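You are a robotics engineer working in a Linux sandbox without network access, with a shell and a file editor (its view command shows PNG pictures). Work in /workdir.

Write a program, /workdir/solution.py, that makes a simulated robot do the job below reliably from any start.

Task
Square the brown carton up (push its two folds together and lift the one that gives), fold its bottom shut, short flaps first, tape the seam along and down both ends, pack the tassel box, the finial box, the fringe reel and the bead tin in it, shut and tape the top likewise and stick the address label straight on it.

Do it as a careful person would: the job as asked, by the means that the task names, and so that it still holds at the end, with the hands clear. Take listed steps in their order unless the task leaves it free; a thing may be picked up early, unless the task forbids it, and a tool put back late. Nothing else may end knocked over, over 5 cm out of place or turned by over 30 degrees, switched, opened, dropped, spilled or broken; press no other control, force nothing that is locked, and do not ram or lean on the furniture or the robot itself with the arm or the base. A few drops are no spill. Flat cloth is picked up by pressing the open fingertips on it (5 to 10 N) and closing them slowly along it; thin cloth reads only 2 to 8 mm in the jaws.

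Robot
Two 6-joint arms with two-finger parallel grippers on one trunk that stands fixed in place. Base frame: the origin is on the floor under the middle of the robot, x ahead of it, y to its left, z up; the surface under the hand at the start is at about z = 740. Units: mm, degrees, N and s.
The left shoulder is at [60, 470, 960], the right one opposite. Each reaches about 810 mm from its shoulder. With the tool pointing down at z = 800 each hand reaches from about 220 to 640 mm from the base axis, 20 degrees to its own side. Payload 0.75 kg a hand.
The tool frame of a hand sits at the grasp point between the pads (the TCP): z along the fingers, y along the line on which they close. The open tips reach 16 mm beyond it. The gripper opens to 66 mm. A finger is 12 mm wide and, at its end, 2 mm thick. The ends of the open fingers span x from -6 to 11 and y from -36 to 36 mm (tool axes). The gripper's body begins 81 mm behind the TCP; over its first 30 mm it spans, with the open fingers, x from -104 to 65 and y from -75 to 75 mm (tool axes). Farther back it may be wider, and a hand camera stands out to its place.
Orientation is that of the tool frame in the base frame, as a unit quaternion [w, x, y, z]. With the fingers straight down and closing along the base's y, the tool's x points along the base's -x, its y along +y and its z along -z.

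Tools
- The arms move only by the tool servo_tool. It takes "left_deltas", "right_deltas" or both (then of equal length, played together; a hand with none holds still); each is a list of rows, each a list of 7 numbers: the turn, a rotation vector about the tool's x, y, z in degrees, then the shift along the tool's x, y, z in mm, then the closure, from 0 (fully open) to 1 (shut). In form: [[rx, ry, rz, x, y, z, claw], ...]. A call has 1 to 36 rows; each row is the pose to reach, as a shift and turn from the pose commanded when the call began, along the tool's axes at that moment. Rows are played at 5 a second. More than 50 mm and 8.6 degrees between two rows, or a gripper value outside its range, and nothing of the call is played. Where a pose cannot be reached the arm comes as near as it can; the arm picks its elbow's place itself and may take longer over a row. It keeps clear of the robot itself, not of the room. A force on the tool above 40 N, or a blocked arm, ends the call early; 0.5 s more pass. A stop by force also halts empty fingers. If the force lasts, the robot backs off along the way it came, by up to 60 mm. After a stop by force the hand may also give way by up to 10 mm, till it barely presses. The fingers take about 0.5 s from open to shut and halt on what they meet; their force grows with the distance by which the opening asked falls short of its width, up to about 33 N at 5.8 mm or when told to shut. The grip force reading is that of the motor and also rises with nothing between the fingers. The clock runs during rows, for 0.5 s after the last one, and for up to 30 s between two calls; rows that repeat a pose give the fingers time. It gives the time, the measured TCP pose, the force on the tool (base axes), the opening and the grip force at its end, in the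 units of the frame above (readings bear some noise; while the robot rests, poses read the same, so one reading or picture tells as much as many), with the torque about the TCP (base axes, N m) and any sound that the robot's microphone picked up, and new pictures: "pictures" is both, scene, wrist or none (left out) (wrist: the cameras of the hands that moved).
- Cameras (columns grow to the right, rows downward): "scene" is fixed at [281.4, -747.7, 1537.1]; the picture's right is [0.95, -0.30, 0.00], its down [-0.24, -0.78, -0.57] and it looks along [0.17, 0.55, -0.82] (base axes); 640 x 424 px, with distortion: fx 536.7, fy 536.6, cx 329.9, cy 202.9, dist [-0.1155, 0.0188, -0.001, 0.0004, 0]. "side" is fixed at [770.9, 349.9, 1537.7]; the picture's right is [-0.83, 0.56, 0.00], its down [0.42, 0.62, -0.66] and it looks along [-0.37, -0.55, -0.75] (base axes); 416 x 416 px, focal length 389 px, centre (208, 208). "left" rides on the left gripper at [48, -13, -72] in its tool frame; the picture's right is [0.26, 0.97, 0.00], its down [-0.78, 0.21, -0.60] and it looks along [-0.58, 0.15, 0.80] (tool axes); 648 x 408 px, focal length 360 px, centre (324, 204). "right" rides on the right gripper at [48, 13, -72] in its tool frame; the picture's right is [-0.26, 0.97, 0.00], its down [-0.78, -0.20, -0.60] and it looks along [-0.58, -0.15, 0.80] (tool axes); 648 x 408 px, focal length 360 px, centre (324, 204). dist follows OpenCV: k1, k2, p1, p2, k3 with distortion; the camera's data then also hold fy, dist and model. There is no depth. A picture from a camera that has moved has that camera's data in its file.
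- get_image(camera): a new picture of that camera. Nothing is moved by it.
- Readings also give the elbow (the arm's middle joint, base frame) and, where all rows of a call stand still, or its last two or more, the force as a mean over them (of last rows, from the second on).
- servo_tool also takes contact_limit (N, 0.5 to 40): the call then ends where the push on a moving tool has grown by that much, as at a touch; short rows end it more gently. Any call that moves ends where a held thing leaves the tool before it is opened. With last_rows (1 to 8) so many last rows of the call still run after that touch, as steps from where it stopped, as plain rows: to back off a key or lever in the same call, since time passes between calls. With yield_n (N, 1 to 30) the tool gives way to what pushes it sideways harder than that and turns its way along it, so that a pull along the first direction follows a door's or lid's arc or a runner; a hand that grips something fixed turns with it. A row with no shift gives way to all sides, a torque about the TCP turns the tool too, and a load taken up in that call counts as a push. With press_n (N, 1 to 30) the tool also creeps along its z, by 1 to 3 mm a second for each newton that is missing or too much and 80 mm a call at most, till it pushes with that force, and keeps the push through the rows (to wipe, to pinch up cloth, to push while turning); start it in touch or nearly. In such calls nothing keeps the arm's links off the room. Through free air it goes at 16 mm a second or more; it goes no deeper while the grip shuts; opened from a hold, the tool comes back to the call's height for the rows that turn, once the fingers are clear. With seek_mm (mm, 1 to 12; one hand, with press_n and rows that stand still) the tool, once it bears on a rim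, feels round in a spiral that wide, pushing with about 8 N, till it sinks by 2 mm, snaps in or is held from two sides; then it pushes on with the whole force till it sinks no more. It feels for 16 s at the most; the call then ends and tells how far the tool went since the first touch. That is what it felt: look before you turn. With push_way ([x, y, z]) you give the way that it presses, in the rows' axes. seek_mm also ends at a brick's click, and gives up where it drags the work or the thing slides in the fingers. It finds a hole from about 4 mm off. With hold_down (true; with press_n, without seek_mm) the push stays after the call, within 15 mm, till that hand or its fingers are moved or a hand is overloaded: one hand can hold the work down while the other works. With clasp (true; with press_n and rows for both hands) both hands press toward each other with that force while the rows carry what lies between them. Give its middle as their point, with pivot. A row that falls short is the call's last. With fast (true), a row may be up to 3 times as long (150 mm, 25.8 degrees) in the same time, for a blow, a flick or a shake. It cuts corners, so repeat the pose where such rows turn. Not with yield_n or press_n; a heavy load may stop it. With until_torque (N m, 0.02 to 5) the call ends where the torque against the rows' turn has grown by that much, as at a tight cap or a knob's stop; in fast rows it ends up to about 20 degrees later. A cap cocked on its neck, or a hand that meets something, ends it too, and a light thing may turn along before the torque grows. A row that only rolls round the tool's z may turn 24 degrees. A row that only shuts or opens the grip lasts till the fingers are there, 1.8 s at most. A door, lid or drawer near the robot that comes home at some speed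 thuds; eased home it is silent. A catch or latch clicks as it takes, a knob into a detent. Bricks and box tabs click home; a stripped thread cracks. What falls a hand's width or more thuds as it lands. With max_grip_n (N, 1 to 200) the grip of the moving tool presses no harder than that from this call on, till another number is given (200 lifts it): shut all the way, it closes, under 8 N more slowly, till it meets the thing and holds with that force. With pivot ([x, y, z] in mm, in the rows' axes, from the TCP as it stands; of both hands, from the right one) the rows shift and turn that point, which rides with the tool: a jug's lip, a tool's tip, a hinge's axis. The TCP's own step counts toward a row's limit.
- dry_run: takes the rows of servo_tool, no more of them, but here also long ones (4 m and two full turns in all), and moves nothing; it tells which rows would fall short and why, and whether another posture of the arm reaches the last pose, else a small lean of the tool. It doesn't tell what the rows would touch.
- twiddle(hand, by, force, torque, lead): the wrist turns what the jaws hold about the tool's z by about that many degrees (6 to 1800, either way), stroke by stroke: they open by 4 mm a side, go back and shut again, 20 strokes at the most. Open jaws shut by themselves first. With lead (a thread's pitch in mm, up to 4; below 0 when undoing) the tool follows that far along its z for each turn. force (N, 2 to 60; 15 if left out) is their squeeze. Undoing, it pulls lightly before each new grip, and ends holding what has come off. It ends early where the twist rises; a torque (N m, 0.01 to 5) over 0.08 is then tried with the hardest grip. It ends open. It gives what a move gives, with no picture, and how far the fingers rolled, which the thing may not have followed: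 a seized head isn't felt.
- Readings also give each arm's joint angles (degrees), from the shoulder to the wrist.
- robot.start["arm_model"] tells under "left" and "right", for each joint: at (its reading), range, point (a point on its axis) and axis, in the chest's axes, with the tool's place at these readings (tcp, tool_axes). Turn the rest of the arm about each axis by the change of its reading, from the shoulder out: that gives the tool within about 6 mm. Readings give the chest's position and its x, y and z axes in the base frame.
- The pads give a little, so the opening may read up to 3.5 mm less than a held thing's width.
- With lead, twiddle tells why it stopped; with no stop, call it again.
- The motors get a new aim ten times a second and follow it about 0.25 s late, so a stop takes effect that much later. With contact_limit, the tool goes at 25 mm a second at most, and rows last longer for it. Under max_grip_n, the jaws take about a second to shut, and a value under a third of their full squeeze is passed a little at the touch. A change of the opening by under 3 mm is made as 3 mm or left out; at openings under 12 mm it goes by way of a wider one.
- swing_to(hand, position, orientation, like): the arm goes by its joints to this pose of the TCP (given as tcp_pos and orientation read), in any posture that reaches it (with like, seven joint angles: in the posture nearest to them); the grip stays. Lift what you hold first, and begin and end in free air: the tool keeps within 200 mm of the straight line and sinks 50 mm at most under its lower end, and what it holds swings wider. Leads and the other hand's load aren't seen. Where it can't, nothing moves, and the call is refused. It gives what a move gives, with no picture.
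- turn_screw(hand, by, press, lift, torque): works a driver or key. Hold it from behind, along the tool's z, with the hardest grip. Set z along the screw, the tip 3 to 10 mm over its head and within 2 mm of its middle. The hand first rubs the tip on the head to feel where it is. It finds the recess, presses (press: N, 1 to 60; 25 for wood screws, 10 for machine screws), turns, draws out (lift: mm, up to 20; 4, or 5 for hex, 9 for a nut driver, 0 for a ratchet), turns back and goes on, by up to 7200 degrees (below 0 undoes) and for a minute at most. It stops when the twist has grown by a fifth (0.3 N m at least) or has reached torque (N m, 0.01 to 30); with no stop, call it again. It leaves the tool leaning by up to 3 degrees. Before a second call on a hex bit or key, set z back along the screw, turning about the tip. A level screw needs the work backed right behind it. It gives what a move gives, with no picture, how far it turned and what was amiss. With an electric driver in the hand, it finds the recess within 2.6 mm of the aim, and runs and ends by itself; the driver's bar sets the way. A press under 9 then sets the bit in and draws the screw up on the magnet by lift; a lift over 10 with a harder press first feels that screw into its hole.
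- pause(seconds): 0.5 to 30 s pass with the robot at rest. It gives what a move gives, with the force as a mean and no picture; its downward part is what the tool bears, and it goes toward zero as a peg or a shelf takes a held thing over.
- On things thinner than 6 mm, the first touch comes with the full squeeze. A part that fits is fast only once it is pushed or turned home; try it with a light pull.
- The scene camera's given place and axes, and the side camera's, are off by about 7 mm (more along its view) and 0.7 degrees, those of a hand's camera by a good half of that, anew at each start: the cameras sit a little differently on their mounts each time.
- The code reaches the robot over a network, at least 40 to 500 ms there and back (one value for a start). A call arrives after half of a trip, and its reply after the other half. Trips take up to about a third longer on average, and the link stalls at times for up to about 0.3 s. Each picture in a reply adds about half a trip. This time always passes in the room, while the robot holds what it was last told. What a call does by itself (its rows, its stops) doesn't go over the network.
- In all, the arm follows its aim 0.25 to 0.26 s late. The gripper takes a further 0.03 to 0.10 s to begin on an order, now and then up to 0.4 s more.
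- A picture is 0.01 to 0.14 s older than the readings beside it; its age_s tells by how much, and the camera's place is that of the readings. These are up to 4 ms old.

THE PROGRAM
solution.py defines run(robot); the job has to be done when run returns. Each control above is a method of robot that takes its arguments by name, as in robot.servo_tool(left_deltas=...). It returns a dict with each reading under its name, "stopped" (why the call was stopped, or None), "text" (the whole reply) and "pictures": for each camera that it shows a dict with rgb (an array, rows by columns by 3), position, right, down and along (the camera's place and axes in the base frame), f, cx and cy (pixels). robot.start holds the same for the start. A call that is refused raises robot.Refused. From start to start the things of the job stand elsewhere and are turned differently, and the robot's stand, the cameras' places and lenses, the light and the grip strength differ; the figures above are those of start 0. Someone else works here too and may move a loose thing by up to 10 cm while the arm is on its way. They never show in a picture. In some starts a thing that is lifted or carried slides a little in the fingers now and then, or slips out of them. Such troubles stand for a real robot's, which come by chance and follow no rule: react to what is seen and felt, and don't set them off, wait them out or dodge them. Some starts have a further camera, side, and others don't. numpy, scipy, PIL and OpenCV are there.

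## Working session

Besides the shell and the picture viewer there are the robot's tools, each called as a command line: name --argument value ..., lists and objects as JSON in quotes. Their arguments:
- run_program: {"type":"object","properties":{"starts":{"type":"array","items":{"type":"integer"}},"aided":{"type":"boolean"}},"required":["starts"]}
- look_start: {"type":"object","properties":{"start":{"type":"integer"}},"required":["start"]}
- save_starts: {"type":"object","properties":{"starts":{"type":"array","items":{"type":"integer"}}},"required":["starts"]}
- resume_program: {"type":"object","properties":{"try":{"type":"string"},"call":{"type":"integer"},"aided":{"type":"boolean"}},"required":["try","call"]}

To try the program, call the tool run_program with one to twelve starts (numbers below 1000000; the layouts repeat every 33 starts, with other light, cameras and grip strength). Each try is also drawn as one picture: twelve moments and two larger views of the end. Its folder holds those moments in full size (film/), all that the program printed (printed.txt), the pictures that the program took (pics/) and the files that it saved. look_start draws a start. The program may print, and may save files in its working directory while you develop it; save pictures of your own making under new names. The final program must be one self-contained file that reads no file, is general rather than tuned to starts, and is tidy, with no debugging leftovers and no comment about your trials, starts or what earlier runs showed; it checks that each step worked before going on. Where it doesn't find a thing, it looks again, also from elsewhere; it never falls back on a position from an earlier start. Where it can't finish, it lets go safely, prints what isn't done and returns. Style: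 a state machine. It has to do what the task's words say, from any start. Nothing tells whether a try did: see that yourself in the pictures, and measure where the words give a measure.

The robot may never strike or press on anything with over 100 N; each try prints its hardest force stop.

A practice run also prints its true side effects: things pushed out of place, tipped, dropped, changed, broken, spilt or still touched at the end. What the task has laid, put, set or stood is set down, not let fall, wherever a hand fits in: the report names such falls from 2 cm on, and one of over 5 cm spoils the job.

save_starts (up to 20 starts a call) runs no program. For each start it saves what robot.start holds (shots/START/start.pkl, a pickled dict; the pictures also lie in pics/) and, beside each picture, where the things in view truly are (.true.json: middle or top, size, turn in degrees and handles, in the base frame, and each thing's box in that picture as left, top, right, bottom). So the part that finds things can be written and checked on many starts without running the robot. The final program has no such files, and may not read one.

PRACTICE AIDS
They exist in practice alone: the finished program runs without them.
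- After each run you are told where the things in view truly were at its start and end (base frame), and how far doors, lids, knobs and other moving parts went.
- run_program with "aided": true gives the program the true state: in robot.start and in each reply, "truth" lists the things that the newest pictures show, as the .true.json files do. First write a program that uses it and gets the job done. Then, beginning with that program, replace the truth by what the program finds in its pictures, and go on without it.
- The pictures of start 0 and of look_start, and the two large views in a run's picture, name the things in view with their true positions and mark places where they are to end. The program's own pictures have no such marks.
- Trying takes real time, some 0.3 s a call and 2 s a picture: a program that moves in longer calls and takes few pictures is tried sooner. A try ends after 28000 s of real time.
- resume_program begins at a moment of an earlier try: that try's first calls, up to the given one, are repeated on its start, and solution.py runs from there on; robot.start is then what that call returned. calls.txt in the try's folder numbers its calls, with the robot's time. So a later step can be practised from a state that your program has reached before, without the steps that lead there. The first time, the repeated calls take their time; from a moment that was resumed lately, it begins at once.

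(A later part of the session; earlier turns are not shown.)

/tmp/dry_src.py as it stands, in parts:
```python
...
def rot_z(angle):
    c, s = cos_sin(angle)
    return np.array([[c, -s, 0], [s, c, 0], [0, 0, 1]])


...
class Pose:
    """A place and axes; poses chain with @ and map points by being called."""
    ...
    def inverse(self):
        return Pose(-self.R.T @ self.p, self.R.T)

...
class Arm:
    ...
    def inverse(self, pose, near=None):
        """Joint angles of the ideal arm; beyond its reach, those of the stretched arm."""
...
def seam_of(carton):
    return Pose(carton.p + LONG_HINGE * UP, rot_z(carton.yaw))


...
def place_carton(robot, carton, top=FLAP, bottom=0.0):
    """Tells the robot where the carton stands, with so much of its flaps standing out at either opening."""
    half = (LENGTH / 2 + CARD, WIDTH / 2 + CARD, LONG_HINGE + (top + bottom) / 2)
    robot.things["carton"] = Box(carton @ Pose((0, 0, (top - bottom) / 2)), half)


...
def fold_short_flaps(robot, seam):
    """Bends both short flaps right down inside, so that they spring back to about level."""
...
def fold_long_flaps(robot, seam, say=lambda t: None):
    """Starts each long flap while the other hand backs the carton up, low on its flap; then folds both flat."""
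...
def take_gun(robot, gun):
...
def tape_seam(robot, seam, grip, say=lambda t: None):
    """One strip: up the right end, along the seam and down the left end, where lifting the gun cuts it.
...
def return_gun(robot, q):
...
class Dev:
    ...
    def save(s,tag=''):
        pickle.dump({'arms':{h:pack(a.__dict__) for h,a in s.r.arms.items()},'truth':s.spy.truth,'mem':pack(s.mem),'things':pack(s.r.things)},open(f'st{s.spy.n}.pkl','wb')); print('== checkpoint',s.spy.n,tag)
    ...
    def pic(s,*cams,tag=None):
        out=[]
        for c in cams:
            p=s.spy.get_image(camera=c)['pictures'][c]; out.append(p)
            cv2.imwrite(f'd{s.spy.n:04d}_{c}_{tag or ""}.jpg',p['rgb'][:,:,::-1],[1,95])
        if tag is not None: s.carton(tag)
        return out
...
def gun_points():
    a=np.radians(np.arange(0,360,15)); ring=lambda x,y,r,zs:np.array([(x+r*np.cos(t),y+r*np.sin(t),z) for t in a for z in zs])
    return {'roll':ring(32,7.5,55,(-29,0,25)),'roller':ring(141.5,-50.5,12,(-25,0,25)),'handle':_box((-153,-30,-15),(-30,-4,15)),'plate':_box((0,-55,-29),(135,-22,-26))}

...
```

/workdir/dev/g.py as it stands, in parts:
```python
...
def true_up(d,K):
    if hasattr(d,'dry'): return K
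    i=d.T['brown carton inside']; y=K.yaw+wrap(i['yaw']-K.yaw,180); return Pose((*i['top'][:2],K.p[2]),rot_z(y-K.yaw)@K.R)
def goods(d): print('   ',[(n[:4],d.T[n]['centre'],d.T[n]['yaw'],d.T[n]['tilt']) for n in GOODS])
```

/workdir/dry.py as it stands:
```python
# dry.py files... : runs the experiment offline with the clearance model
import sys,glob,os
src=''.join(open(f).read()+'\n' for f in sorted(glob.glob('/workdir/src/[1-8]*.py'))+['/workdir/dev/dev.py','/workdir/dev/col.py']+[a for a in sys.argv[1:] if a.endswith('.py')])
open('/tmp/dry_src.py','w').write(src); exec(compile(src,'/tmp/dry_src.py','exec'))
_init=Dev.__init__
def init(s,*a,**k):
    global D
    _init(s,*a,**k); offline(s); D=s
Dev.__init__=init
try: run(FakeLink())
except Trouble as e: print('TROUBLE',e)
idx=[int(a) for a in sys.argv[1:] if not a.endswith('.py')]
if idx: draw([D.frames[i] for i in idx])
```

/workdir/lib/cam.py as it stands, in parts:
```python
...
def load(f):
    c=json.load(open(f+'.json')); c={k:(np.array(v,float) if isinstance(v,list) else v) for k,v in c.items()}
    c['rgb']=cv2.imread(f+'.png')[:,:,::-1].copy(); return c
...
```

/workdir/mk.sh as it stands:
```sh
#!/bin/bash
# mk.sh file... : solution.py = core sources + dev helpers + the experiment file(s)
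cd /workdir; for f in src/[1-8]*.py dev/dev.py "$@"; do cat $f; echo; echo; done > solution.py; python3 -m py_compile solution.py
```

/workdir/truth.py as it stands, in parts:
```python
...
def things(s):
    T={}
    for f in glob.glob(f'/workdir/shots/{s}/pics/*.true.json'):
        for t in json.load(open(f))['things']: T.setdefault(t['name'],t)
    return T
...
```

```bash
cd /workdir
cat dev/col.py; cat dev/e1.py dev/e2.py; ls runs/050_start18 | head -50; cat sh.sh mont.py
```

```text
# ---------------------------------------------------------------- offline clearance model
def _box(lo,hi,step=10):
    ax=[np.linspace(a,b,max(2,int(np.ceil((b-a)/step))+1)) for a,b in zip(lo,hi)]
    g=np.stack(np.meshgrid(*ax,indexing='ij'),-1); m=np.zeros(g.shape[:3],bool); m[[0,-1]]=1; m[:,[0,-1]]=1; m[:,:,[0,-1]]=1
    return g[m]
_BODY={'rail':_box((-22,-75,-111),(22,75,-81)),'d405':_box((-104,-24,-135),(-25,24,-81)),'cam':_box((22,-35,-105),(65,35,-62)),'motor':_box((-25,-30,-200),(30,30,-111))}
def hand_points(gap):
    P=dict(_BODY); f=[]
    for z in np.linspace(16,-81,14):
        t=(16-z)/97
        for s in (1,-1):
            for x in np.linspace(-6-14*t,6+14*t,3):
                for y in (gap/2,gap/2+2+20*t): f.append((x,s*y,z))
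    f=np.array(f); P['tip']=f[f[:,2]>10]; P['finger']=f[f[:,2]<=10]
    return P
def arm_points(arm,q):
    ax,pts,tool=arm.chain(q+arm.errors[:6]); out=[]
    for a,b in ((pts[1],pts[2]),(pts[2],pts[3])):
        d=unit(b-a); R=axes_zy(d,ax[1])
        for t in np.linspace(0,1,16):
            for an in range(0,360,45): out.append(a+t*(b-a)+30*R@heading(an)+arm.errors[6:9])
    return np.array(out)
def carton_plates(K,theta=90,fl=None):
    "K: origin walls' centre, ex->left wall, ey->back, ez->top; fl: flap angles inward"
    fl=fl or {}; c,s=cos_sin(theta); w=vec(-c,s,0)*173.5; e=vec(243.5,0,0); out={}
    for n,mid,along,L in (('f',-w/2,vec(1,0,0),240),('r',-e/2,-unit(w),170),('b',w/2,vec(-1,0,0),240),('l',e/2,unit(w),170)):
        inn=np.cross(UP,along); R=np.column_stack([along,inn,UP])
        out[n+'w']=(K@Pose(mid,R),vec(L/2,1.75,50.5))
        for t,sg in (('t',1),('b',-1)):
            a=fl.get(n+t,0); Rf=R@rot_x(-sg*a)
            out[n+t]=(K@Pose(mid+sg*(51 if L>200 else 47)*UP+sg*42.5*Rf[:,2],Rf),vec(L/2-3,1.75,42.5))
    return out
def box_dist(P,pose,half):
    d=np.abs(pose.inverse()(P))-half
    return np.linalg.norm(np.maximum(d,0),axis=1)+np.minimum(d.max(1),0)
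class FakeLink:
    class Refused(Exception): pass
    start={}
    def __getattr__(s,k): return lambda **kw:{'stopped':None,'text':'','pictures':{kw.get('camera'):{'rgb':np.zeros((4,4,3),np.uint8)}}}
def offline(d,limit=12):
    "turns a Dev into a dry one; d.obst() gives {name:(pose,half)}"
    r=d.r; d.dry=True; d.frames=[]; d.extra={}
    def obst():
        o={'table':(Pose((500,0,640)),vec(2000,2000,100)),'platform':(Pose((0,0,783)),vec(215,700,50))}; o.update(d.extra)
        if d.mem.get('K') is not None and not d.mem.get('held'): o.update(carton_plates(d.mem['K'],d.mem.get('th',90),d.mem.get('fl')))
        return o
    def move(*legs,speed=200.,spin=37.,may_stop=False,**kw):
        arms,rows=r.plan(legs,speed,spin); worst={}; O=obst(); room={}; assert spin<=39 and speed<=220
        for i,row in enumerate(rows):
            for a in arms: a.goal,a.gap_goal,a.push=row[a.name]; a.read=a.goal; a.gap=a.gap_goal; room[a.name[0]]=min(room.get(a.name[0],99),round(a.room(a.goal))); room[a.name[0]+'5']=min(room.get(a.name[0]+'5',99),round(abs(a.goal[4])))
            cl={}
            for a in r.arms.values():
                T=a.aimed; cl[a.name]={k:T(v) for k,v in hand_points(a.gap_goal).items()}; cl[a.name]['arm']=arm_points(a,a.goal)
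                for k,v in getattr(a,'carry',{}).items(): cl[a.name][k]=T(v)
                for k,P in cl[a.name].items():
                    for n,(p,h) in O.items():
                        if a in arms:
                            x=box_dist(P,p,h).min(); key=f'{a.name[0]}.{k}/{n}'
                            if x<(limit if k not in('tip','finger') else 2) and x<worst.get(key,(99,))[0]: worst[key]=(round(x),i)
            from scipy.spatial import cKDTree
            for k,P in cl['left'].items():
                tr=cKDTree(P)
                for k2,Q in cl['right'].items():
                    x=tr.query(Q,distance_upper_bound=30)[0].min()
                    if x<worst.get(f'l.{k}/r.{k2}',(20,))[0]: worst[f'l.{k}/r.{k2}']=(round(x),i)
        d.spy.n+=(len(rows)+35)//36
        print(f'~{d.spy.n} rows {len(rows)} room {room}',' '.join(f'{k}:{v[0]}@{v[1]}' for k,v in sorted(worst.items(),key=lambda kv:kv[1])[:9]))
        d.frames.append(({a.name:(a,a.goal,a.gap_goal) for a in r.arms.values()},O))
        return {'stopped':None}
    def swing(a,q): move({a.name:Way(q)})
    r.move=move; r.swing=swing
    d.pic=lambda *a,**k:None; d.save=lambda *a,**k:None; d.show=lambda hs=HANDS,tag='':print('   j',*[r.arms[h].goal.round().astype(int) for h in hs])
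def draw(frames,out='/workdir/v/a.png',centre=(400,-50,900),scale=0.62):
    views=[np.array([[0,-1,0],[-1,0,0.]]),np.array([[0,-1,0],[0,0,-1.]]),np.array([[1,0,0],[0,0,-1.]])]; cols=[]
    for arms,O in frames:
        col=[]
        for V in views:
            im=np.full((330,400,3),255,np.uint8); pr=lambda P:((np.asarray(P)-centre)@V.T*scale+(200,165)).round().astype(int)
            for n,(p,h) in O.items():
                C=pr(p(np.array([[i,j,k] for i in(-1,1) for j in(-1,1) for k in(-1,1)])*h))
                for i in range(8):
                    for b in(1,2,4):
                        if not i&b: cv2.line(im,tuple(map(int,C[i])),tuple(map(int,C[i|b])),(30,110,170) if len(n)==2 else (150,150,150),1)
            for h,(a,q,gap) in arms.items():
                T=a.true_pose(q); c=(200,0,0) if h=='left' else (0,0,200)
                for P in [T(v) for v in [*hand_points(gap).values(),*getattr(a,'carry',{}).values()]]+[arm_points(a,q)]:
                    for u,v in pr(P):
                        if 0<=u<400 and 0<=v<330: im[v,u]=c
            cv2.rectangle(im,(0,0),(399,329),(0,0,0)); col.append(im)
        cols.append(np.hstack(col))
    cv2.imwrite(out,np.vstack(cols))
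def gun_points():
    a=np.radians(np.arange(0,360,15)); ring=lambda x,y,r,zs:np.array([(x+r*np.cos(t),y+r*np.sin(t),z) for t in a for z in zs])
    return {'roll':ring(32,7.5,55,(-29,0,25)),'roller':ring(141.5,-50.5,12,(-25,0,25)),'handle':_box((-153,-30,-15),(-30,-4,15)),'plate':_box((0,-55,-29),(135,-22,-26))}
def run(robot):
    d=Dev(robot,state=(7,16)); r=d.r; L,R=r.left,r.right
    X=435; yl=5; yh=-235
    R0=aim(90,10)
    r.go(R,Way(R.joints_for(tip_at((X,yh-185,860),R0))),tip_at((X,yh-185,760),R0)); r.go(R,tip_at((X,yh-185,745),R0),speed=40); d.show(['right'])
    r.go(R,tip_at((X,yh-130,745),R0),speed=60); d.pic('side',tag='pushed')
    c=vec(*d.T['brown carton']['centre']); X=c[0]; yl=c[1]+120; yh=c[1]-120
    RL=aim(-90,25); RR=aim(90,35)
    def both(l,rr,**k): r.move({'left':Way(tip_at(l,RL),**k),'right':Way(tip_at(rr,RR))},speed=60)
    r.move({'left':Way(L.joints_for(tip_at((X-15,yl+15,860),RL)))})
    for z in (770,750,747,744):
        both((X-15,yl+15,z),(X,yh-185,z)); d.show(tag=str(z))
    both((X-15,yl+15,747),(X,yh-185,747)); d.save()
    both((X-15,yl+1,747),(X,yh-163,747)); d.show(); d.pic('right','side',tag='push')
    for th0,th1 in ((2,12),(12,30),(30,60),(60,90),(90,110)):
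        r.go(R,*[tip_at((X,yh-160*np.cos(np.radians(t))+3,743+160*np.sin(np.radians(t))),RR) for t in np.linspace(th0,th1,8)[1:]]); d.show(['right']); d.pic('side',tag=str(th1)); d.save()
    r.go(R,R.aimed.shifted(vec(0,-200,30)),speed=75); d.pic('scene','side',tag='off')
    d.spy.pause(seconds=10); d.pic('side',tag='later')
def run(robot):
    d=Dev(robot,state=(32,176)); r=d.r; L,R=r.left,r.right; S=d.mem['S']; grip=d.mem['grip']
    def w(x,z,phi,n=0,f=0,t=0):
        c,s=cos_sin(n); return Way(gun_at(S((x,3,z+4)),93,phi)@grip,push=S.R@(f*vec(c,0,-s)+t*vec(s,0,c)))
    def say(tag): print(f'[{d.spy.n}]',tag,S.inverse()((R.pose@grip.inverse())(ROLLER)))
    r.go(R,w(-134,-25,95,0,3,1),w(-134,-5,95,0,3,1),w(-128,6,95,35,3,1),speed=30); say('notch')
    r.go(R,w(-124,15,95,0,2,0),w(-116,13,95,90,3,1),speed=20); say('down')
    for x in (-110,-103,-96,-88,-80):
        r.go(R,w(x,12,95,90,3,1),speed=30); say(f'x{x}')
    r.go(R,w(-80,22,95),w(-40,22,95),speed=30); say('hop')
    r.go(R,w(-40,12,95,90,3,0),speed=30); say('land')
    r.go(R,w(-20,12,95,90,3,1),speed=30); gun_report(d,'on')
    r.go(L,Way(L.aimed.shifted(30*UP)),Way(L.aimed.shifted(vec(-20,230,130))),speed=150)
    r.go(R,w(30,12,110,90,3,1),w(70,22,120),speed=40); say('120')
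    for phi in (130,138):
        r.go(R,w(70+phi-120,22,phi),speed=40); say(f'{phi}')
    for x in (110,130,150):
        r.go(R,w(x,22,138),speed=40); say(f'{x}')
    r.go(R,w(150,70,130),speed=60); say('up')
    r.go(R,w(150,130,120),speed=60); gun_report(d,'up',('side','scene'))
calls.txt
d0245_side_.jpg
d0247_side_.jpg
d0249_side_.jpg
d0251_side_.jpg
d0253_side_.jpg
d0255_side_.jpg
d0257_side_.jpg
d0260_side_.jpg
d0267_side_.jpg
d0269_side_.jpg
d0271_side_.jpg
d0273_side_.jpg
d0275_side_.jpg
d0277_side_.jpg
d0279_side_.jpg
d0282_side_.jpg
d0290_side_.jpg
d0293_side_.jpg
d0301_side_.jpg
d0304_side_.jpg
d0305_side_packed.jpg
d0306_left_packed.jpg
d0311_side_slid.jpg
film
film.png
pics
printed.txt
solution.py
st260.pkl
st282.pkl
st293.pkl
st304.pkl
st311.pkl
#!/bin/bash
# sh.sh run cols scale regex [a,b]: montage of a run's dev pictures (d*.jpg) -> v/a.png
cd /workdir; R=$(ls -d runs/$1* | tail -1); python3 mont.py v/a.png $2 $3 $(ls $R/d*.jpg | grep -E "$4" | sed -n "${5:-1,100}p")
import sys
from PIL import Image, ImageDraw
def mont(out,files,cols=2,scale=1.0):
    ims=[Image.open(f).convert('RGB') for f in files]
    ims=[i.resize((int(i.width*scale),int(i.height*scale)),Image.LANCZOS) for i in ims]
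    w=max(i.width for i in ims);h=max(i.height for i in ims)
    rows=(len(ims)+cols-1)//cols
    W=Image.new('RGB',(w*cols,h*rows))
    d=ImageDraw.Draw(W)
    for k,i in enumerate(ims):
        W.paste(i,((k%cols)*w,(k//cols)*h)); d.text(((k%cols)*w+3,(k//cols)*h+3),'/'.join(files[k].split('/')[-3:]).replace('/pics','').replace('.png',''),fill=(255,255,0))
    W.save(out)
if __name__=='__main__':
    mont(sys.argv[1],sys.argv[4:],int(sys.argv[2]),float(sys.argv[3]))
```

```bash
cd /workdir; ls runs/045*/ | head -40; cat runs/045*/solution.py 2>/dev/null | tail -20; tail -30 runs/045*/printed.txt; cat start0/pics/000_scene.json; cat shots/18/pics/000_scene.true.json | head -c 3000
```

```text
calls.txt
d0189_side_.jpg
d0191_side_.jpg
d0193_side_.jpg
d0195_side_.jpg
d0198_side_.jpg
d0200_side_.jpg
d0202_side_.jpg
d0204_side_.jpg
d0206_side_.jpg
d0213_right_.jpg
film
film.png
pics
printed.txt
solution.py
st213.pkl
def up_(C,az,z=876): return Pose((*C,z),rot_z(az)@rot_x(180))
def trueK(d,K):
    if hasattr(d,'dry'): return K
    i=d.T['brown carton inside']; return up_(i['top'][:2],i['yaw']+180)
def look_at(arm,target,towards,lean,dist):
    "tool pose whose camera looks at target from dist, view direction aim(towards,lean)"
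    s=arm.side; along=unit((-.58,-.15*s,.8)); right=unit((-.26*s,.97,0)); cam=Pose((48,13*s,-72),np.column_stack([right,np.cross(along,right),along]))
    A=aim(towards,lean); view=Pose(vec(*target)-dist*A[:,2],A@rot_z(90)@rot_x(-18))
    return view@cam.inverse()


def run(robot):
    d=Dev(robot,state=(40,185)); r=d.r; L,R=r.left,r.right; S=d.mem['S']=Pose((401,-114,927),rot_z(131)); grip=d.mem['grip']
    if hasattr(d,'dry'): R.carry={k:grip.inverse()(v) for k,v in gun_points().items()}
    print(tape_seam(r,S,grip,lambda t:gun_report(d,t)))
    gun_report(d,'away',('side',))
    return_gun(r,d.mem['q']); R.carry={}
    p=look_at(R,S((-124,0,-30)),131-45,55,300); r.travel(right=[p]); d.pic('right'); d.save()


   ! 188 servo_tool ['heard: rip']
[189] wall roller true [-139.     2.1  -12.1] hand [-134.7    0.3    2.4] aim [-135.5   -3.     1.8] pry 5 1 F [ 5.2  9.3 -4.7] gap 22.2 in [401.0, -115.0, 921.0] -48.0 [90, 90] []
   ! 190 servo_tool ['heard: rip']
[191] edge roller true [-118.4   -0.4   15.9] hand [-115.    -4.4   26.1] aim [-116.    -3.    27.8] pry 3 0 F [-11.1 -11.2  -4.1] gap 22.0 in [402.0, -116.0, 921.0] -48.0 [90, 90] []
[193] air roller true [-123.8   -1.1   17.4] hand [-121.5   -4.    20.9] aim [-120.4   -3.    23.7] pry 1 1 F [ -3.8 -12.    0.7] gap 21.8 in [402.0, -116.0, 921.0] -48.0 [90, 90] []
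   ! 194 servo_tool ['heard: rip, rip, rip']
[195] mid roller true [-21.2  -1.1  13.6] hand [-20.7  -6.2  16.7] aim [-17.4  -3.   13.8] pry 1 0 F [-2.9  7.6 -0.8] gap 21.8 in [402.0, -116.0, 921.0] -48.0 [90, 90] []
   ! 197 servo_tool ['heard: rip, rip, rip']
[198] far roller true [138.4   2.5   5.9] hand [139.5  -2.1   8.6] aim [139.2  -3.   10.6] pry 0 0 F [-8.4  9.3 -8.7] gap 21.8 in [402.0, -116.0, 921.0] -48.0 [90, 90] []
[200] air roller true [140.3   1.7  -0.7] hand [142.9  -2.7  -2.7] aim [141.4  -3.   -1.3] pry 1 0 F [-20.   12.9  -5. ] gap 21.8 in [402.0, -116.0, 921.0] -48.0 [90, 90] []
   ! 201 servo_tool ['heard: rip']
[202] touch roller true [129.8   3.   -6. ] hand [128.7   0.4   0.3] aim [130.9  -3.   -1.3] pry -2 0 F [ 0.   4.  -8.3] gap 21.8 in [402.0, -116.0, 921.0] -48.0 [90, 90] []
   ! 203 servo_tool ['heard: rip']
[204] down roller true [131.2   5.  -60. ] hand [127.3   1.9 -52.3] aim [130.7  -3.  -56.9] pry -2 1 F [14.2 -5.1 -7.4] gap 21.8 in [403.0, -116.0, 921.0] -48.0 [90, 90] []
   ! 205 servo_tool ['heard: snap']
True
[206] away roller true [-22.2  -0.8 135.6] hand [-29.9  -4.  137.9] aim [-27.1  -3.  144.7] pry -2 1 F [ 0.4 -1.4 -8.1] gap 22.0 in [402.0, -116.0, 921.0] -48.0 [90, 90] []
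== checkpoint 213 
{"position": [281.4, -747.7, 1537.1], "right": [0.9547, -0.2976, 0.0], "down": [-0.244, -0.7826, -0.5728], "along": [0.1705, 0.5468, -0.8197], "f": 536.7, "cx": 329.9, "cy": 202.9, "fy": 536.6, "dist": [-0.1155, 0.0188, -0.001, 0.0004, 0], "model": "radial", "age_s": 0.037}{"time_s": 0.0, "things": [{"name": "brown carton", "centre": [435.0, -115.0, 742.0], "size": [240.0, 101.0, 4.0], "yaw": -90.0, "tilt": 0, "foot_top_z": [740.0, 743.0], "box": [310, 234, 352, 246]}, {"name": "tassel box", "centre": [305.0, 103.0, 755.0], "size": [90.0, 48.0, 30.0], "yaw": 164.0, "tilt": 0, "foot_top_z": [740.0, 770.0], "box": [348, 256, 396, 294]}, {"name": "brown carton inside", "top": [390.0, -115.0, 828.0], "size": [228.0, 158.0], "yaw": -90.0}, {"name": "finial box", "centre": [437.0, 223.0, 757.0], "size": [75.0, 45.0, 35.0], "yaw": -154.0, "tilt": 0, "foot_top_z": [740.0, 775.0], "box": [272, 280, 311, 310]}, {"name": "fringe reel", "centre": [431.0, 52.0, 759.0], "size": [54.0, 54.0, 38.0], "yaw": 13.0, "tilt": 0, "foot_top_z": [740.0, 778.0], "box": [313, 233, 337, 261]}, {"name": "bead tin", "centre": [343.0, 252.0, 757.0], "size": [54.0, 54.0, 34.0], "yaw": -142.0, "tilt": 0, "foot_top_z": [740.0, 774.0], "box": [316, 301, 343, 333]}, {"name": "address label", "centre": [540.0, 130.0, 815.0], "size": [76.0, 114.0, 0.0], "yaw": -90.0, "tilt": 0, "foot_top_z": [814.0, 816.0], "box": [233, 221, 296, 252]}, {"name": "brown carton front bottom flap", "centre": [341.0, -115.0, 742.0], "handles": [[306.0, -76.0, 742.0]], "moves": "turns", "axis": [0.0, 1.0, 0.0], "pivot": [384.0, -115.0, 742.0], "now": 0.0, "shut_open": [90.0, 0.0], "box": [352, 200, 411, 253]}, {"name": "brown carton left wall", "centre": [435.0, -80.0, 749.0], "moves": "turns", "axis": [-1.0, 0.0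, 0.0], "pivot": [435.0, -165.0, 750.0], "now": 2.0, "shut_open": [90.0, 0.0], "box": [312, 197, 371, 244]}, {"name": "brown carton left bottom flap", "centre": [345.0, -80.0, 749.0], "handles": [[310.0, -107.0, 750.0]], "moves": "turns", "axis": [0.0, -1.0, 0.03], "pivot": [388.0, -80.0, 749.0], "now": 0.0, "shut_open": [90.0, 0.0], "box": [350, 205, 403, 252]}, {"name": "brown carton back wall", "centre": [435.0, -285.0, 752.0], "moves": "turns", "axis": [-1.0, 0.0, 0.0], "pivot": [435.0, -405.0, 750.0], "now": 178.0, "shut_open": [90.0, 0.0], "box": [335, 156, 397, 205]}, {"name": "brown carton back bottom flap", "centre": [341.0, -285.0, 752.0], "handles": [[306.0, -324.0, 752.0]], "moves": "turns", "axis": [0.0, -1.0, 0.0], "pivot": [384.0, -285.0, 752.0], "now": 0.0, "shut_open": [90.0, 0.0], "box": [373, 162, 425, 211]}, {"name": "brown carton left top flap", "centre": [525.0, -80.0, 749.0], "handles": [[560.0, -80.0, 749.0]], "moves": "turns", "axis": [0.0, 1.0, -0.03], "pivot": [482.0, -80.0, 749.0], "now": 0.0, "shut_open": [90.0, 0.0], "box": [282, 191, 336, 234]}, {"name": "brown carton front top flap", "centre": [529.0, -115.0, 742.0], "handles": [[564.0, -115.0, 742.0]], "moves": "turns", "axis": [0.0, -1.0, 0.0], "pivot": [486.0, -115.0, 742.0], "now": 0.0, "shut_open": [90.0, 0.0], "box": [283, 191, 335, 235]}, {"name": "brown carton back top flap", "centre": [529.0, -285.0, 752.0], "handles": [[564.0, -285.0, 752.0]], "moves": "turns", "axis": [0.0,
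```

```bash
cd /workdir; python3 - <<'E'
import json,pickle
st=pickle.load(open('runs/050_start18/st311.pkl','rb'))
for n,t in st['truth'].items(): print(n,{k:v for k,v in t.items() if k not in('name','box')})
print(st['things'].keys()); print(st['mem'].keys())
E
cat > dev/e3.py <<'E'
def run(robot):
    d=Dev(robot,state=(50,311)); r=d.r; L,R=r.left,r.right; E=d.mem['K']; d.mem['held']=0; S=d.mem['S']=seam_of(E)
    fold_short_flaps(r,S); d.pic('side','left','right',tag='shorts'); goods(d); d.save()
    E=d.mem['K']=true_up(d,E); S=d.mem['S']=seam_of(E); d.mem['fl']=dict(lt=88,rt=88)
    fold_long_flaps(r,S,lambda t:d.pic('side',tag=t)); d.pic('side',tag='shut'); d.save()
    d.mem['fl']=dict(lt=90,rt=90,ft=90,bt=90)
    E=d.mem['K']=true_up(d,E); S=d.mem['S']=seam_of(E); place_carton(r,E,0)
    r.things.pop('gun',None)
    grip,q=take_gun(r,Pose((459,-533,769),rot_z(5))); d.mem.update(grip=grip,q=q); d.save()
    if hasattr(d,'dry'): R.carry={k:grip.inverse()(v) for k,v in gun_points().items()}
    print(tape_seam(r,S,grip,lambda t:None)); d.pic('side',tag='taped'); d.save()
    return_gun(r,q); R.carry={}; d.pic('side',tag='gun'); d.save()
E
python3 dry.py dev/g.py dev/e3.py
```

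```text
brown carton {'centre': [463.0, -81.0, 792.0], 'size': [240.0, 101.0, 4.0], 'yaw': -49.0, 'tilt': 90, 'foot_top_z': [742.0, 843.0]}
tassel box {'centre': [441.0, -102.0, 762.0], 'size': [90.0, 48.0, 30.0], 'yaw': -50.0, 'tilt': 0, 'foot_top_z': [747.0, 777.0]}
brown carton inside {'top': [398.0, -138.0, 748.0], 'size': [228.0, 158.0], 'yaw': -49.0}
finial box {'centre': [355.0, -173.0, 763.0], 'size': [75.0, 45.0, 35.0], 'yaw': 131.0, 'tilt': 3, 'foot_top_z': [744.0, 783.0]}
fringe reel {'centre': [400.0, -140.0, 763.0], 'size': [54.0, 54.0, 38.0], 'yaw': 70.0, 'tilt': 0, 'foot_top_z': [744.0, 782.0]}
bead tin {'centre': [397.0, -140.0, 799.0], 'size': [54.0, 54.0, 34.0], 'yaw': -124.0, 'tilt': 0, 'foot_top_z': [782.0, 816.0]}
address label {'centre': [540.0, 130.0, 815.0], 'size': [76.0, 114.0, 0.0], 'yaw': -90.0, 'tilt': 0, 'foot_top_z': [815.0, 816.0]}
brown carton front bottom flap {'centre': [405.0, -54.0, 742.0], 'handles': [[358.0, -32.0, 742.0]], 'moves': 'turns', 'axis': [-0.4, 0.92, 0.0], 'pivot': [445.0, -37.0, 742.0], 'now': 90.1, 'shut_open': [90.0, 0.0]}
brown carton left wall {'centre': [319.0, -48.0, 792.0], 'moves': 'turns', 'axis': [0.0, 0.0, -1.0], 'pivot': [258.0, -107.0, 792.0], 'now': 88.4, 'shut_open': [90.0, 0.0]}
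brown carton left bottom flap {'centre': [349.0, -80.0, 746.0], 'handles': [[352.0, -124.0, 745.0]], 'moves': 'turns', 'axis': [-0.74, -0.68, 0.0], 'pivot': [319.0, -48.0, 746.0], 'now': 89.8, 'shut_open': [90.0, 0.0]}
brown carton back wall {'centre': [335.0, -199.0, 792.0], 'moves': 'turns', 'axis': [0.0, 0.0, -1.0], 'pivot': [416.0, -288.0, 792.0], 'now': 91.6, 'shut_open': [90.0, 0.0]}
brown carton back bottom flap {'centre': [368.0, -170.0, 742.0], 'handles': [[420.0, -177.0, 742.0]], 'moves': 'turns', 'axis': [0.66, -0.75, 0.0], 'pivot': [335.0, -199.0, 742.0], 'now': 90.1, 'shut_open': [90.0, 0.0]}
brown carton left top flap {'centre': [319.0, -48.0, 882.0], 'handles': [[319.0, -48.0, 917.0]], 'moves': 'turns', 'axis': [0.74, 0.68, 0.0], 'pivot': [319.0, -48.0, 839.0], 'now': -0.0, 'shut_open': [90.0, 0.0]}
brown carton front top flap {'centre': [463.0, -82.0, 886.0], 'handles': [[462.0, -82.0, 921.0]], 'moves': 'turns', 'axis': [0.66, -0.75, 0.0], 'pivot': [463.0, -81.0, 843.0], 'now': 1.0, 'shut_open': [90.0, 0.0]}
brown carton back top flap {'centre': [335.0, -199.0, 886.0], 'handles': [[334.0, -200.0, 921.0]], 'moves': 'turns', 'axis': [-0.66, 0.75, 0.0], 'pivot': [335.0, -199.0, 843.0], 'now': -1.1, 'shut_open': [90.0, 0.0]}
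label feeder {'centre': [566.0, 130.0, 777.0], 'size': [120.0, 118.0, 75.0], 'yaw': -90.0, 'tilt': 0, 'foot_top_z': [740.0, 815.0]}
red tape gun {'centre': [460.0, -534.0, 769.0], 'size': [307.0, 125.0, 58.0], 'yaw': 4.0, 'tilt': 0, 'foot_top_z': [740.0, 798.0], 'handles': [[368.0, -559.0, 769.0]]}
brown carton right wall {'centre': [479.0, -232.0, 792.0], 'moves': 'turns', 'axis': [0.0, 0.0, -1.0], 'pivot': [541.0, -173.0, 792.0], 'now': 88.4, 'shut_open': [90.0, 0.0]}
brown carton right top flap {'centre': [480.0, -232.0, 882.0], 'handles': [[480.0, -232.0, 917.0]], 'moves': 'turns', 'axis': [-0.74, -0.68, 0.0], 'pivot': [480.0, -232.0, 839.0], 'now': 0.0, 'shut_open': [90.0, 0.0]}
brown carton right bottom flap {'centre': [450.0, -200.0, 746.0], 'handles': [[447.0, -156.0, 745.0]], 'moves': 'turns', 'axis': [0.74, 0.68, 0.0], 'pivot': [480.0, -232.0, 746.0], 'now': 89.8, 'shut_open': [90.0, 0.0]}
dict_keys(['table', 'platform', 'feeder', 'gun', 'carton'])
dict_keys(['K', 'th', 'held', 'S', 'fl', 'grip', 'q'])
~312 rows 32 room {'l': 41, 'l5': 10, 'r': 26, 'r5': 75} 
~313 rows 2 room {'l': 57, 'l5': 0} 
~314 rows 5 room {'l': 55, 'l5': 20, 'r': 26, 'r5': 99} 
~315 rows 2 room {'l': 47, 'l5': 30, 'r': 31, 'r5': 88} 
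~316 rows 25 room {'l': 6, 'l5': 31, 'r': 32, 'r5': 55} l.tip/lt:-2@1 r.tip/rt:-2@1 l.finger/lt:-2@2 r.finger/rt:-2@2 l.cam/lt:-2@15 l.rail/lt:-2@15 r.rail/rt:-2@15 r.motor/rt:0@21 l.motor/lt:0@24
~317 rows 12 room {'l': 12, 'l5': 34, 'r': 34, 'r5': 58} l.rail/lt:-2@0 l.cam/lt:-2@0 r.rail/rt:-2@0 l.finger/lt:-2@4 r.finger/rt:-2@4 r.motor/rt:0@0 l.motor/lt:1@0 r.d405/rt:1@0 l.rail/bt:10@2
    [('tass', [441.0, -102.0, 762.0], -50.0, 0), ('fini', [355.0, -173.0, 763.0], 131.0, 3), ('frin', [400.0, -140.0, 763.0], 70.0, 0), ('bead', [397.0, -140.0, 799.0], -124.0, 0)]
~318 rows 17 room {'l': 33, 'l5': 36, 'r': 36, 'r5': 10} 
~319 rows 4 room {'r': 58, 'r5': 0} 
~320 rows 14 room {'l': 32, 'l5': 36, 'r': 33, 'r5': 15} 
~321 rows 3 room {'l': 26, 'l5': 28, 'r': 35, 'r5': 66} l.rail/ft:1@2
~322 rows 12 room {'l': 26, 'l5': 26, 'r': 39, 'r5': 64} r.tip/bt:-2@2 l.tip/ft:-2@3 r.finger/bt:-2@3 l.rail/ft:-2@4 l.finger/ft:-2@5 r.cam/bt:-2@9 r.rail/bt:-1@10 l.cam/ft:0@7 r.motor/bt:4@11
~323 rows 12 room {'l': 27, 'l5': 23, 'r': 41, 'r5': 63} r.rail/bt:-2@0 r.cam/bt:-2@0 r.finger/bt:-2@1 l.tip/ft:-2@4 l.finger/ft:-2@5 l.cam/ft:-2@11 l.rail/ft:0@0 r.motor/bt:1@11 l.motor/ft:12@11
~324 rows 7 room {'l': 23, 'l5': 19, 'r': 41, 'r5': 62} l.cam/ft:-2@0 r.cam/bt:-2@0 l.motor/ft:-2@3 r.motor/bt:-2@3 l.rail/ft:-2@6 r.rail/bt:-2@6 l.finger/ft:-1@1 r.finger/bt:0@0 l.cam/lt:0@6
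~325 rows 10 room {'l': 24, 'l5': 20} l.rail/ft:-2@0 l.cam/ft:-2@1 l.motor/ft:-1@0 l.finger/ft:-1@4 l.cam/fw:11@0 l.cam/lt:11@0
~326 rows 8 room {'l': 29, 'l5': 28} l.rail/ft:10@7 l.rail/bt:10@7
~327 rows 8 room {'l': 29, 'l5': 28, 'r': 28, 'r5': 62} r.rail/bt:-2@0 r.motor/bt:-1@3 r.cam/bt:-1@5 r.cam/rt:0@3 r.finger/bt:0@4 r.cam/bw:1@3 r.cam/rw:8@0 l.rail/ft:10@2 l.rail/bt:10@7
~328 rows 27 room {'r': 30, 'r5': 10} 
~329 rows 7 room {'r': 30, 'r5': 1} 
~330 rows 6 room {'r': 25, 'r5': 12} 
~331 rows 11 room {'r': 25, 'r5': 22} 
~332 rows 6 room {'r': 35, 'r5': 22} 
~333 rows 13 room {'r': 25, 'r5': 22} 
~334 rows 25 room {'r': 28, 'r5': 23} 
~335 rows 6 room {'r': 35, 'r5': 58} 
~336 rows 13 room {'r': 32, 'r5': 60} r.roller/rw:0@2 r.roller/rt:2@11 r.roller/ft:7@12 r.roller/bt:7@12
~337 rows 9 room {'r': 33, 'r5': 66} r.roller/rw:0@0 r.roller/rt:2@0 r.roller/ft:3@1 r.roller/bt:3@1
~338 rows 9 room {'r': 48, 'r5': 19} r.roller/ft:11@8 r.roller/bt:11@8
~339 rows 22 room {'r': 62, 'r5': 15} r.roller/ft:0@4 r.roller/bt:0@4 r.roller/rt:4@4 r.roller/rw:5@6 l.d405/r.plate:15@21
~340 rows 12 room {'l': 26, 'l5': 24} l.tip/ft:1@11 l.d405/r.plate:18@0
~341 rows 25 room {'l': 26, 'l5': 52, 'r': 63, 'r5': 20} r.roller/ft:-1@19 r.roller/bt:-1@19 r.roller/lw:0@20 l.tip/ft:1@24 r.roller/lt:2@20 l.d405/r.plate:18@12 l.d405/r.roll:18@14
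~342 rows 9 room {'r': 15, 'r5': 47} r.roller/lw:11@8 l.d405/r.roll:19@1
~343 rows 9 room {'l': 26, 'l5': 52, 'r': 16, 'r5': 85} r.roller/lw:0@1 l.tip/ft:1@8 r.roller/lt:2@8 r.roller/ft:7@8 r.roller/bt:7@8
~344 rows 8 room {'r': 17, 'r5': 78} r.roller/lw:0@0 r.roller/lt:3@0 r.plate/lw:4@5 r.roller/ft:9@0 r.roller/bt:9@0 r.plate/lt:9@2
~345 rows 24 room {'l': 26, 'l5': 52, 'r': 21, 'r5': 40} l.tip/ft:1@16 r.roller/lw:4@0 r.plate/lw:8@0 l.d405/r.plate:19@17
False
~346 rows 30 room {'r': 25, 'r5': 22} 
~347 rows 11 room {'r': 25, 'r5': 22} 
~348 rows 5 room {'r': 33, 'r5': 22} r.roll/table:0@4 r.plate/table:0@4 r.roller/table:4@4
~349 rows 4 room {'r': 35, 'r5': 22} r.roll/table:0@0 r.plate/table:0@0 r.roller/table:4@0
~350 rows 11 room {'r': 25, 'r5': 22} 
```

```bash
cd /workdir; ./mk.sh dev/g.py dev/e3.py
```

```text
(no output)
```

resume_program --try "050_start18" --call 311 --aided true

```text
start 18: the program ran to its end; ended at 777 s after 48 calls; force stops 0; side effects: none; picture: runs/051_start18/film.png
truly, at the start (base frame, mm): brown carton middle [435.0, -115.0, 742.0], turned -90.0 degrees; tassel box middle [305.0, 103.0, 755.0], turned 164.0 degrees; brown carton inside top [390.0, -115.0, 828.0], turned -90.0 degrees; finial box middle [437.0, 223.0, 757.0], turned -154.0 degrees; fringe reel middle [431.0, 52.0, 759.0], turned 13.0 degrees; bead tin middle [343.0, 252.0, 757.0], turned -142.0 degrees; address label middle [540.0, 130.0, 815.0], turned -90.0 degrees; brown carton front bottom flap middle [341.0, -115.0, 742.0], turned to 0.0 degrees (shut 90.0, open 0.0); brown carton left wall middle [435.0, -80.0, 749.0], turned to 2.0 degrees (shut 90.0, open 0.0); brown carton left bottom flap middle [345.0, -80.0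, 749.0], turned to 0.0 degrees (shut 90.0, open 0.0); brown carton back wall middle [435.0, -285.0, 752.0], turned to 178.0 degrees (shut 90.0, open 0.0); brown carton back bottom flap middle [341.0, -285.0, 752.0], turned to 0.0 degrees (shut 90.0, open 0.0); brown carton left top flap middle [525.0, -80.0, 749.0], turned to 0.0 degrees (shut 90.0, open 0.0); brown carton front top flap middle [529.0, -115.0, 742.0], turned to 0.0 degrees (shut 90.0, open 0.0); brown carton back top flap middle [529.0, -285.0, 752.0], turned to 0.0 degrees (shut 90.0, open 0.0); label feeder middle [566.0, 130.0, 777.0], turned -90.0 degrees
truly, at the end (base frame, mm): brown carton middle [467.0, -77.0, 792.0], turned -47.0 degrees; tassel box middle [445.0, -98.0, 762.0], turned -47.0 degrees; finial box middle [358.0, -170.0, 763.0], turned 134.0 degrees; bead tin middle [401.0, -136.0, 798.0], turned -123.0 degrees; address label middle [540.0, 130.0, 815.0], turned -90.0 degrees; brown carton left top flap middle [350.0, -78.0, 839.0], turned to 90.0 degrees (shut 90.0, open 0.0); brown carton front top flap middle [436.0, -106.0, 843.0], turned to 90.3 degrees (shut 90.0, open 0.0); brown carton left wall middle [321.0, -46.0, 792.0], turned to 90.1 degrees (shut 90.0, open 0.0); brown carton back top flap middle [371.0, -165.0, 843.0], turned to 90.3 degrees (shut 90.0, open 0.0); brown carton right top flap middle [457.0, -193.0, 839.0], turned to 90.0 degrees (shut 90.0, open 0.0); red tape gun middle [463.0, -533.0, 769.0], turned 5.0 degrees; brown carton front bottom flap middle [436.0, -106.0, 742.0], turned to 90.0 degrees (shut 90.0, open 0.0); brown carton back wall middle [339.0, -194.0, 792.0], turned to 89.9 degrees (shut 90.0, open 0.0); brown carton back bottom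 flap middle [371.0, -165.0, 742.0], turned to 90.0 degrees (shut 90.0, open 0.0); brown carton right wall middle [486.0, -225.0, 792.0], turned to 90.1 degrees (shut 90.0, open 0.0); brown carton right bottom flap middle [457.0, -193.0, 745.0], turned to 89.7 degrees (shut 90.0, open 0.0)
truly, parts that move: brown carton front bottom flap turns from 90 (shut) to 0 (open) degrees: 0 at the start, 0 to 90.2 on the way, 90 at the end; brown carton left wall turns from 90 (shut) to 0 (open) degrees: 2 at the start, 2 to 90.1 on the way, 90.1 at the end; brown carton left bottom flap turns from 90 (shut) to 0 (open) degrees: 0 at the start, 0 to 89.8 on the way, 89.7 at the end; brown carton back wall turns from 90 (shut) to 0 (open) degrees: 178 at the start, 89.9 to 178 on the way, 89.9 at the end; brown carton back bottom flap turns from 90 (shut) to 0 (open) degrees: 0 at the start, 0 to 90.2 on the way, 90 at the end; brown carton left top flap turns from 90 (shut) to 0 (open) degrees: 0 at the start, 0 to 167.7 on the way, 90 at the end; brown carton front top flap turns from 90 (shut) to 0 (open) degrees: 0 at the start, 0 to 90.3 on the way, 90.3 at the end; brown carton back top flap turns from 90 (shut) to 0 (open) degrees: 0 at the start, -1.1 to 90.3 on the way, 90.3 at the end
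[320] shorts F [463.0, -80.0, 792.0] -49.0 90 in [397.0, -137.0, 748.0] -49.0 bb=90 bt=-1 bw=92 fb=90 ft=1 lb=90 lt=89 lw=88 rb=90 rt=83 rw=88
    [('tass', [440.0, -101.0, 762.0], -50.0, 0), ('fini', [354.0, -172.0, 763.0], 131.0, 3), ('frin', [399.0, -139.0, 763.0], 70.0, 0), ('bead', [396.0, -139.0, 799.0], -124.0, 0)]
== checkpoint 320 
[326] first F [467.0, -75.0, 792.0] -47.0 90 in [397.0, -137.0, 748.0] -49.0 bb=90 bt=59 bw=90 fb=90 ft=10 lt=89 lw=90 rb=90 rt=88 rw=90
[328] second F [468.0, -77.0, 792.0] -48.0 90 in [397.0, -137.0, 748.0] -49.0 bb=90 bt=47 bw=90 fb=90 ft=33 lt=89 lw=90 rb=90 rt=87 rw=90
[330] flat F [468.0, -77.0, 792.0] -48.0 90 in [397.0, -137.0, 748.0] -49.0 bb=90 bt=90 bw=90 fb=90 ft=90 lb=90 lt=90 lw=90 rt=90 rw=90
[334] shut F [467.0, -77.0, 792.0] -47.0 90 in [397.0, -137.0, 748.0] -49.0 bb=90 bt=90 bw=90 fb=90 ft=90 lb=90 lt=90 lw=90 rt=90 rw=90
== checkpoint 334 
== checkpoint 340 
   ! 343 servo_tool ['heard: rip, rip, snap, rip']
   ! 344 servo_tool ['heard: rip']
   ! 346 servo_tool ['heard: rip, rip, rip']
   ! 348 servo_tool ['heard: rip, rip, rip']
   ! 350 servo_tool ['heard: rip']
   ! 351 servo_tool ['heard: rip, snap, rip']
   ! 352 servo_tool ['heard: snap']
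False
[353] taped F [467.0, -77.0, 792.0] -47.0 90 in [397.0, -137.0, 748.0] -49.0 bb=90 bt=90 bw=90 fb=90 ft=90 lb=90 lt=90 lw=90 rt=90
== checkpoint 353 
[359] gun F [467.0, -77.0, 792.0] -47.0 90 in [397.0, -137.0, 748.0] -49.0 bb=90 bt=90 bw=90 fb=90 ft=90 lb=90 lt=90 lw=90 rt=90
== checkpoint 359
```

```bash
cd /workdir; rm -f v/a.png; ./sh.sh 051 4 0.8 .
```

```text
(no output)
```

View /workdir/v/a.png

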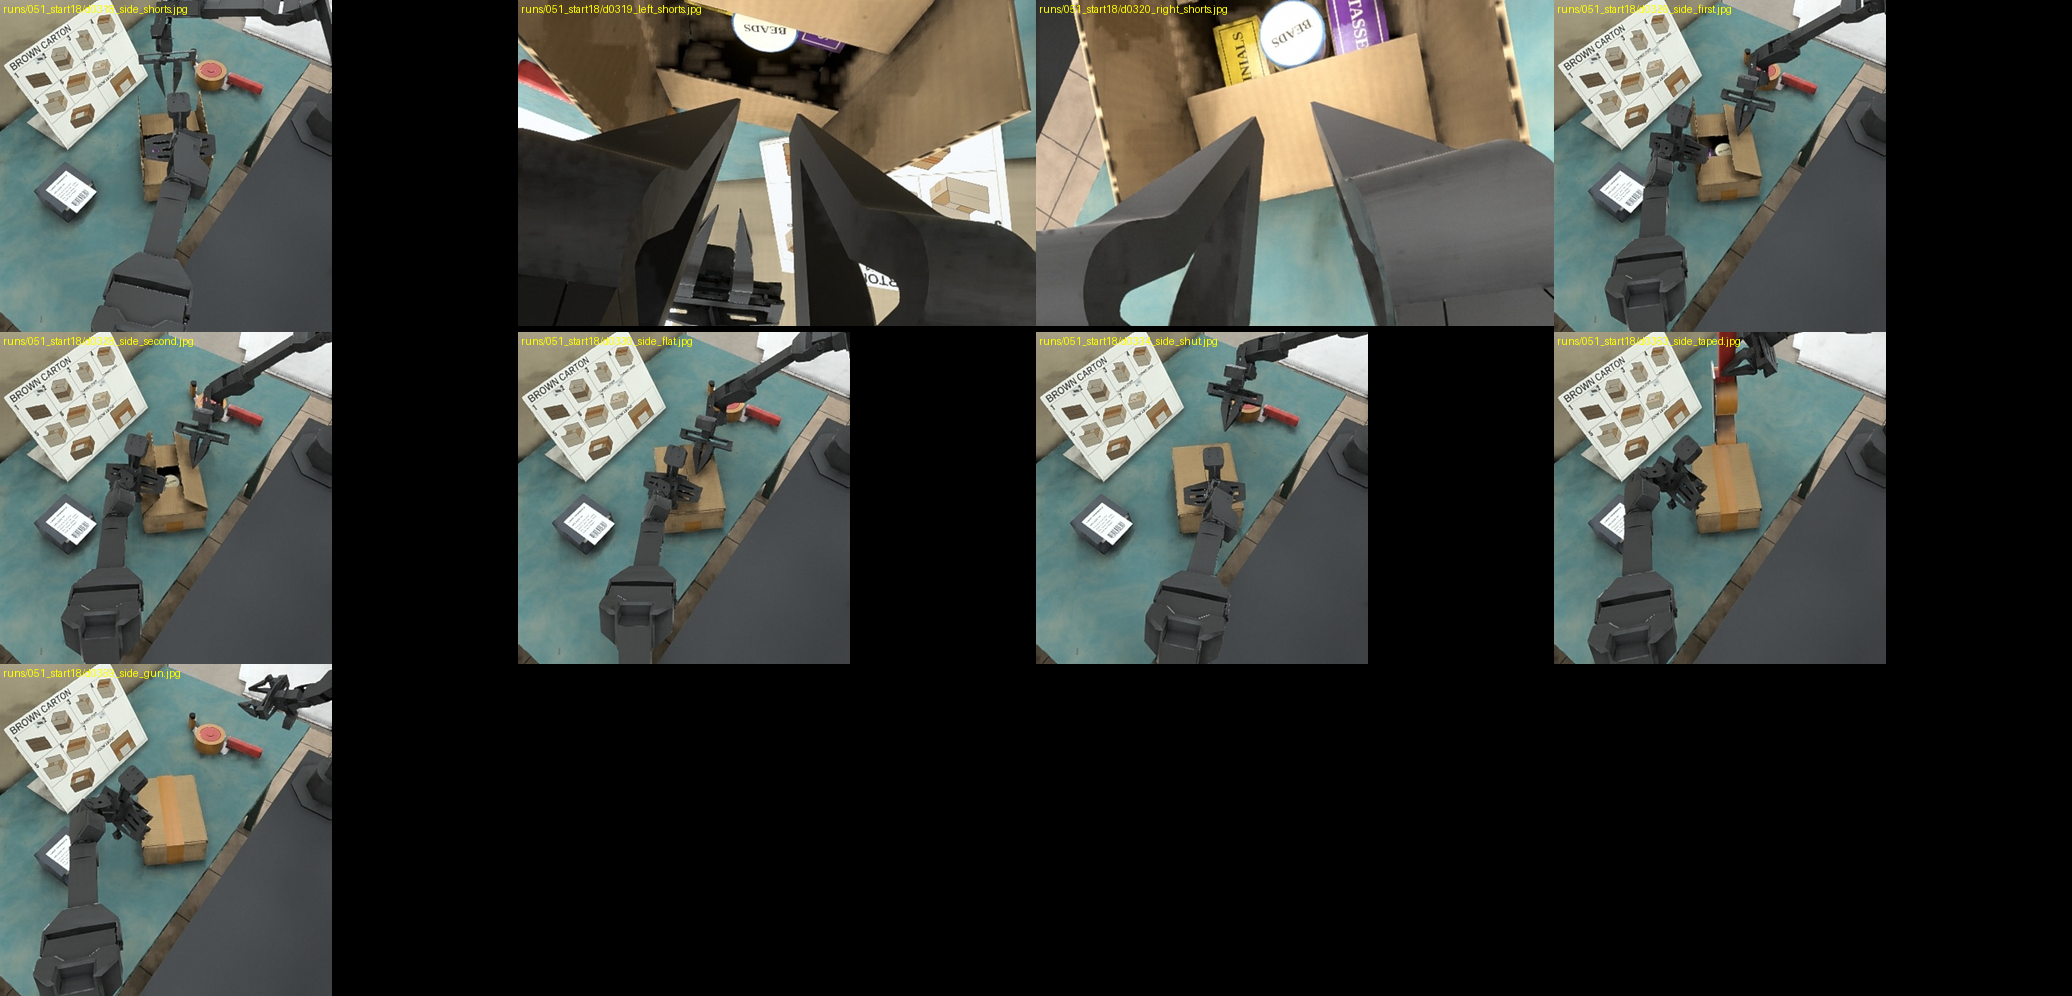

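```bash
cd /workdir
cat zoom.py; python3 zoom.py 051 'gun|taped' 170 110 300 270 5 2; ls runs/051_start18/film; sed -n 335,356p runs/051_start18/calls.txt | cut -c1-200
```

```text
# zoom.py RUN regex x0 y0 x1 y1 scale cols : crops of a run's dev pictures -> v/a.png
import sys,glob,re,cv2,numpy as np
run,rx=sys.argv[1:3]; x0,y0,x1,y1=map(int,sys.argv[3:7]); sc=float(sys.argv[7]); cols=int(sys.argv[8])
fs=[f for f in sorted(glob.glob(f'/workdir/runs/{run}*/d*.jpg')) if re.search(rx,f.split('/')[-1])]; ims=[]
for f in fs:
    a=cv2.resize(cv2.imread(f)[y0:y1,x0:x1],None,fx=sc,fy=sc,interpolation=cv2.INTER_CUBIC); cv2.putText(a,f.split('/')[-1][2:-4],(2,12),0,.4,(0,255,255)); ims.append(a)
while len(ims)%cols: ims.append(ims[0]*0)
cv2.imwrite('/workdir/v/a.png',np.vstack([np.hstack(ims[i:i+cols]) for i in range(0,len(ims),cols)]))
00_511s.png
01_540s.png
02_540s.png
03_571s.png
04_603s.png
05_635s.png
06_635s.png
07_671s.png
08_707s.png
09_748s.png
10_748s.png
11_777s.png
335 707.0 s servo_tool
336 708.9 s swing_to
337 710.7 s servo_tool
338 713.5 s servo_tool
339 715.6 s servo_tool
340 718.8 s servo_tool
341 724.5 s servo_tool
342 726.4 s servo_tool
343 729.7 s servo_tool
344 732.1 s servo_tool
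345 734.5 s servo_tool
346 739.6 s servo_tool
347 742.8 s servo_tool
348 748.4 s servo_tool
349 751.0 s servo_tool
350 753.4 s servo_tool
351 755.6 s servo_tool
352 761.1 s servo_tool
353 761.2 s get_image
354 767.9 s servo_tool
355 770.8 s servo_tool
356 772.4 s servo_tool
```

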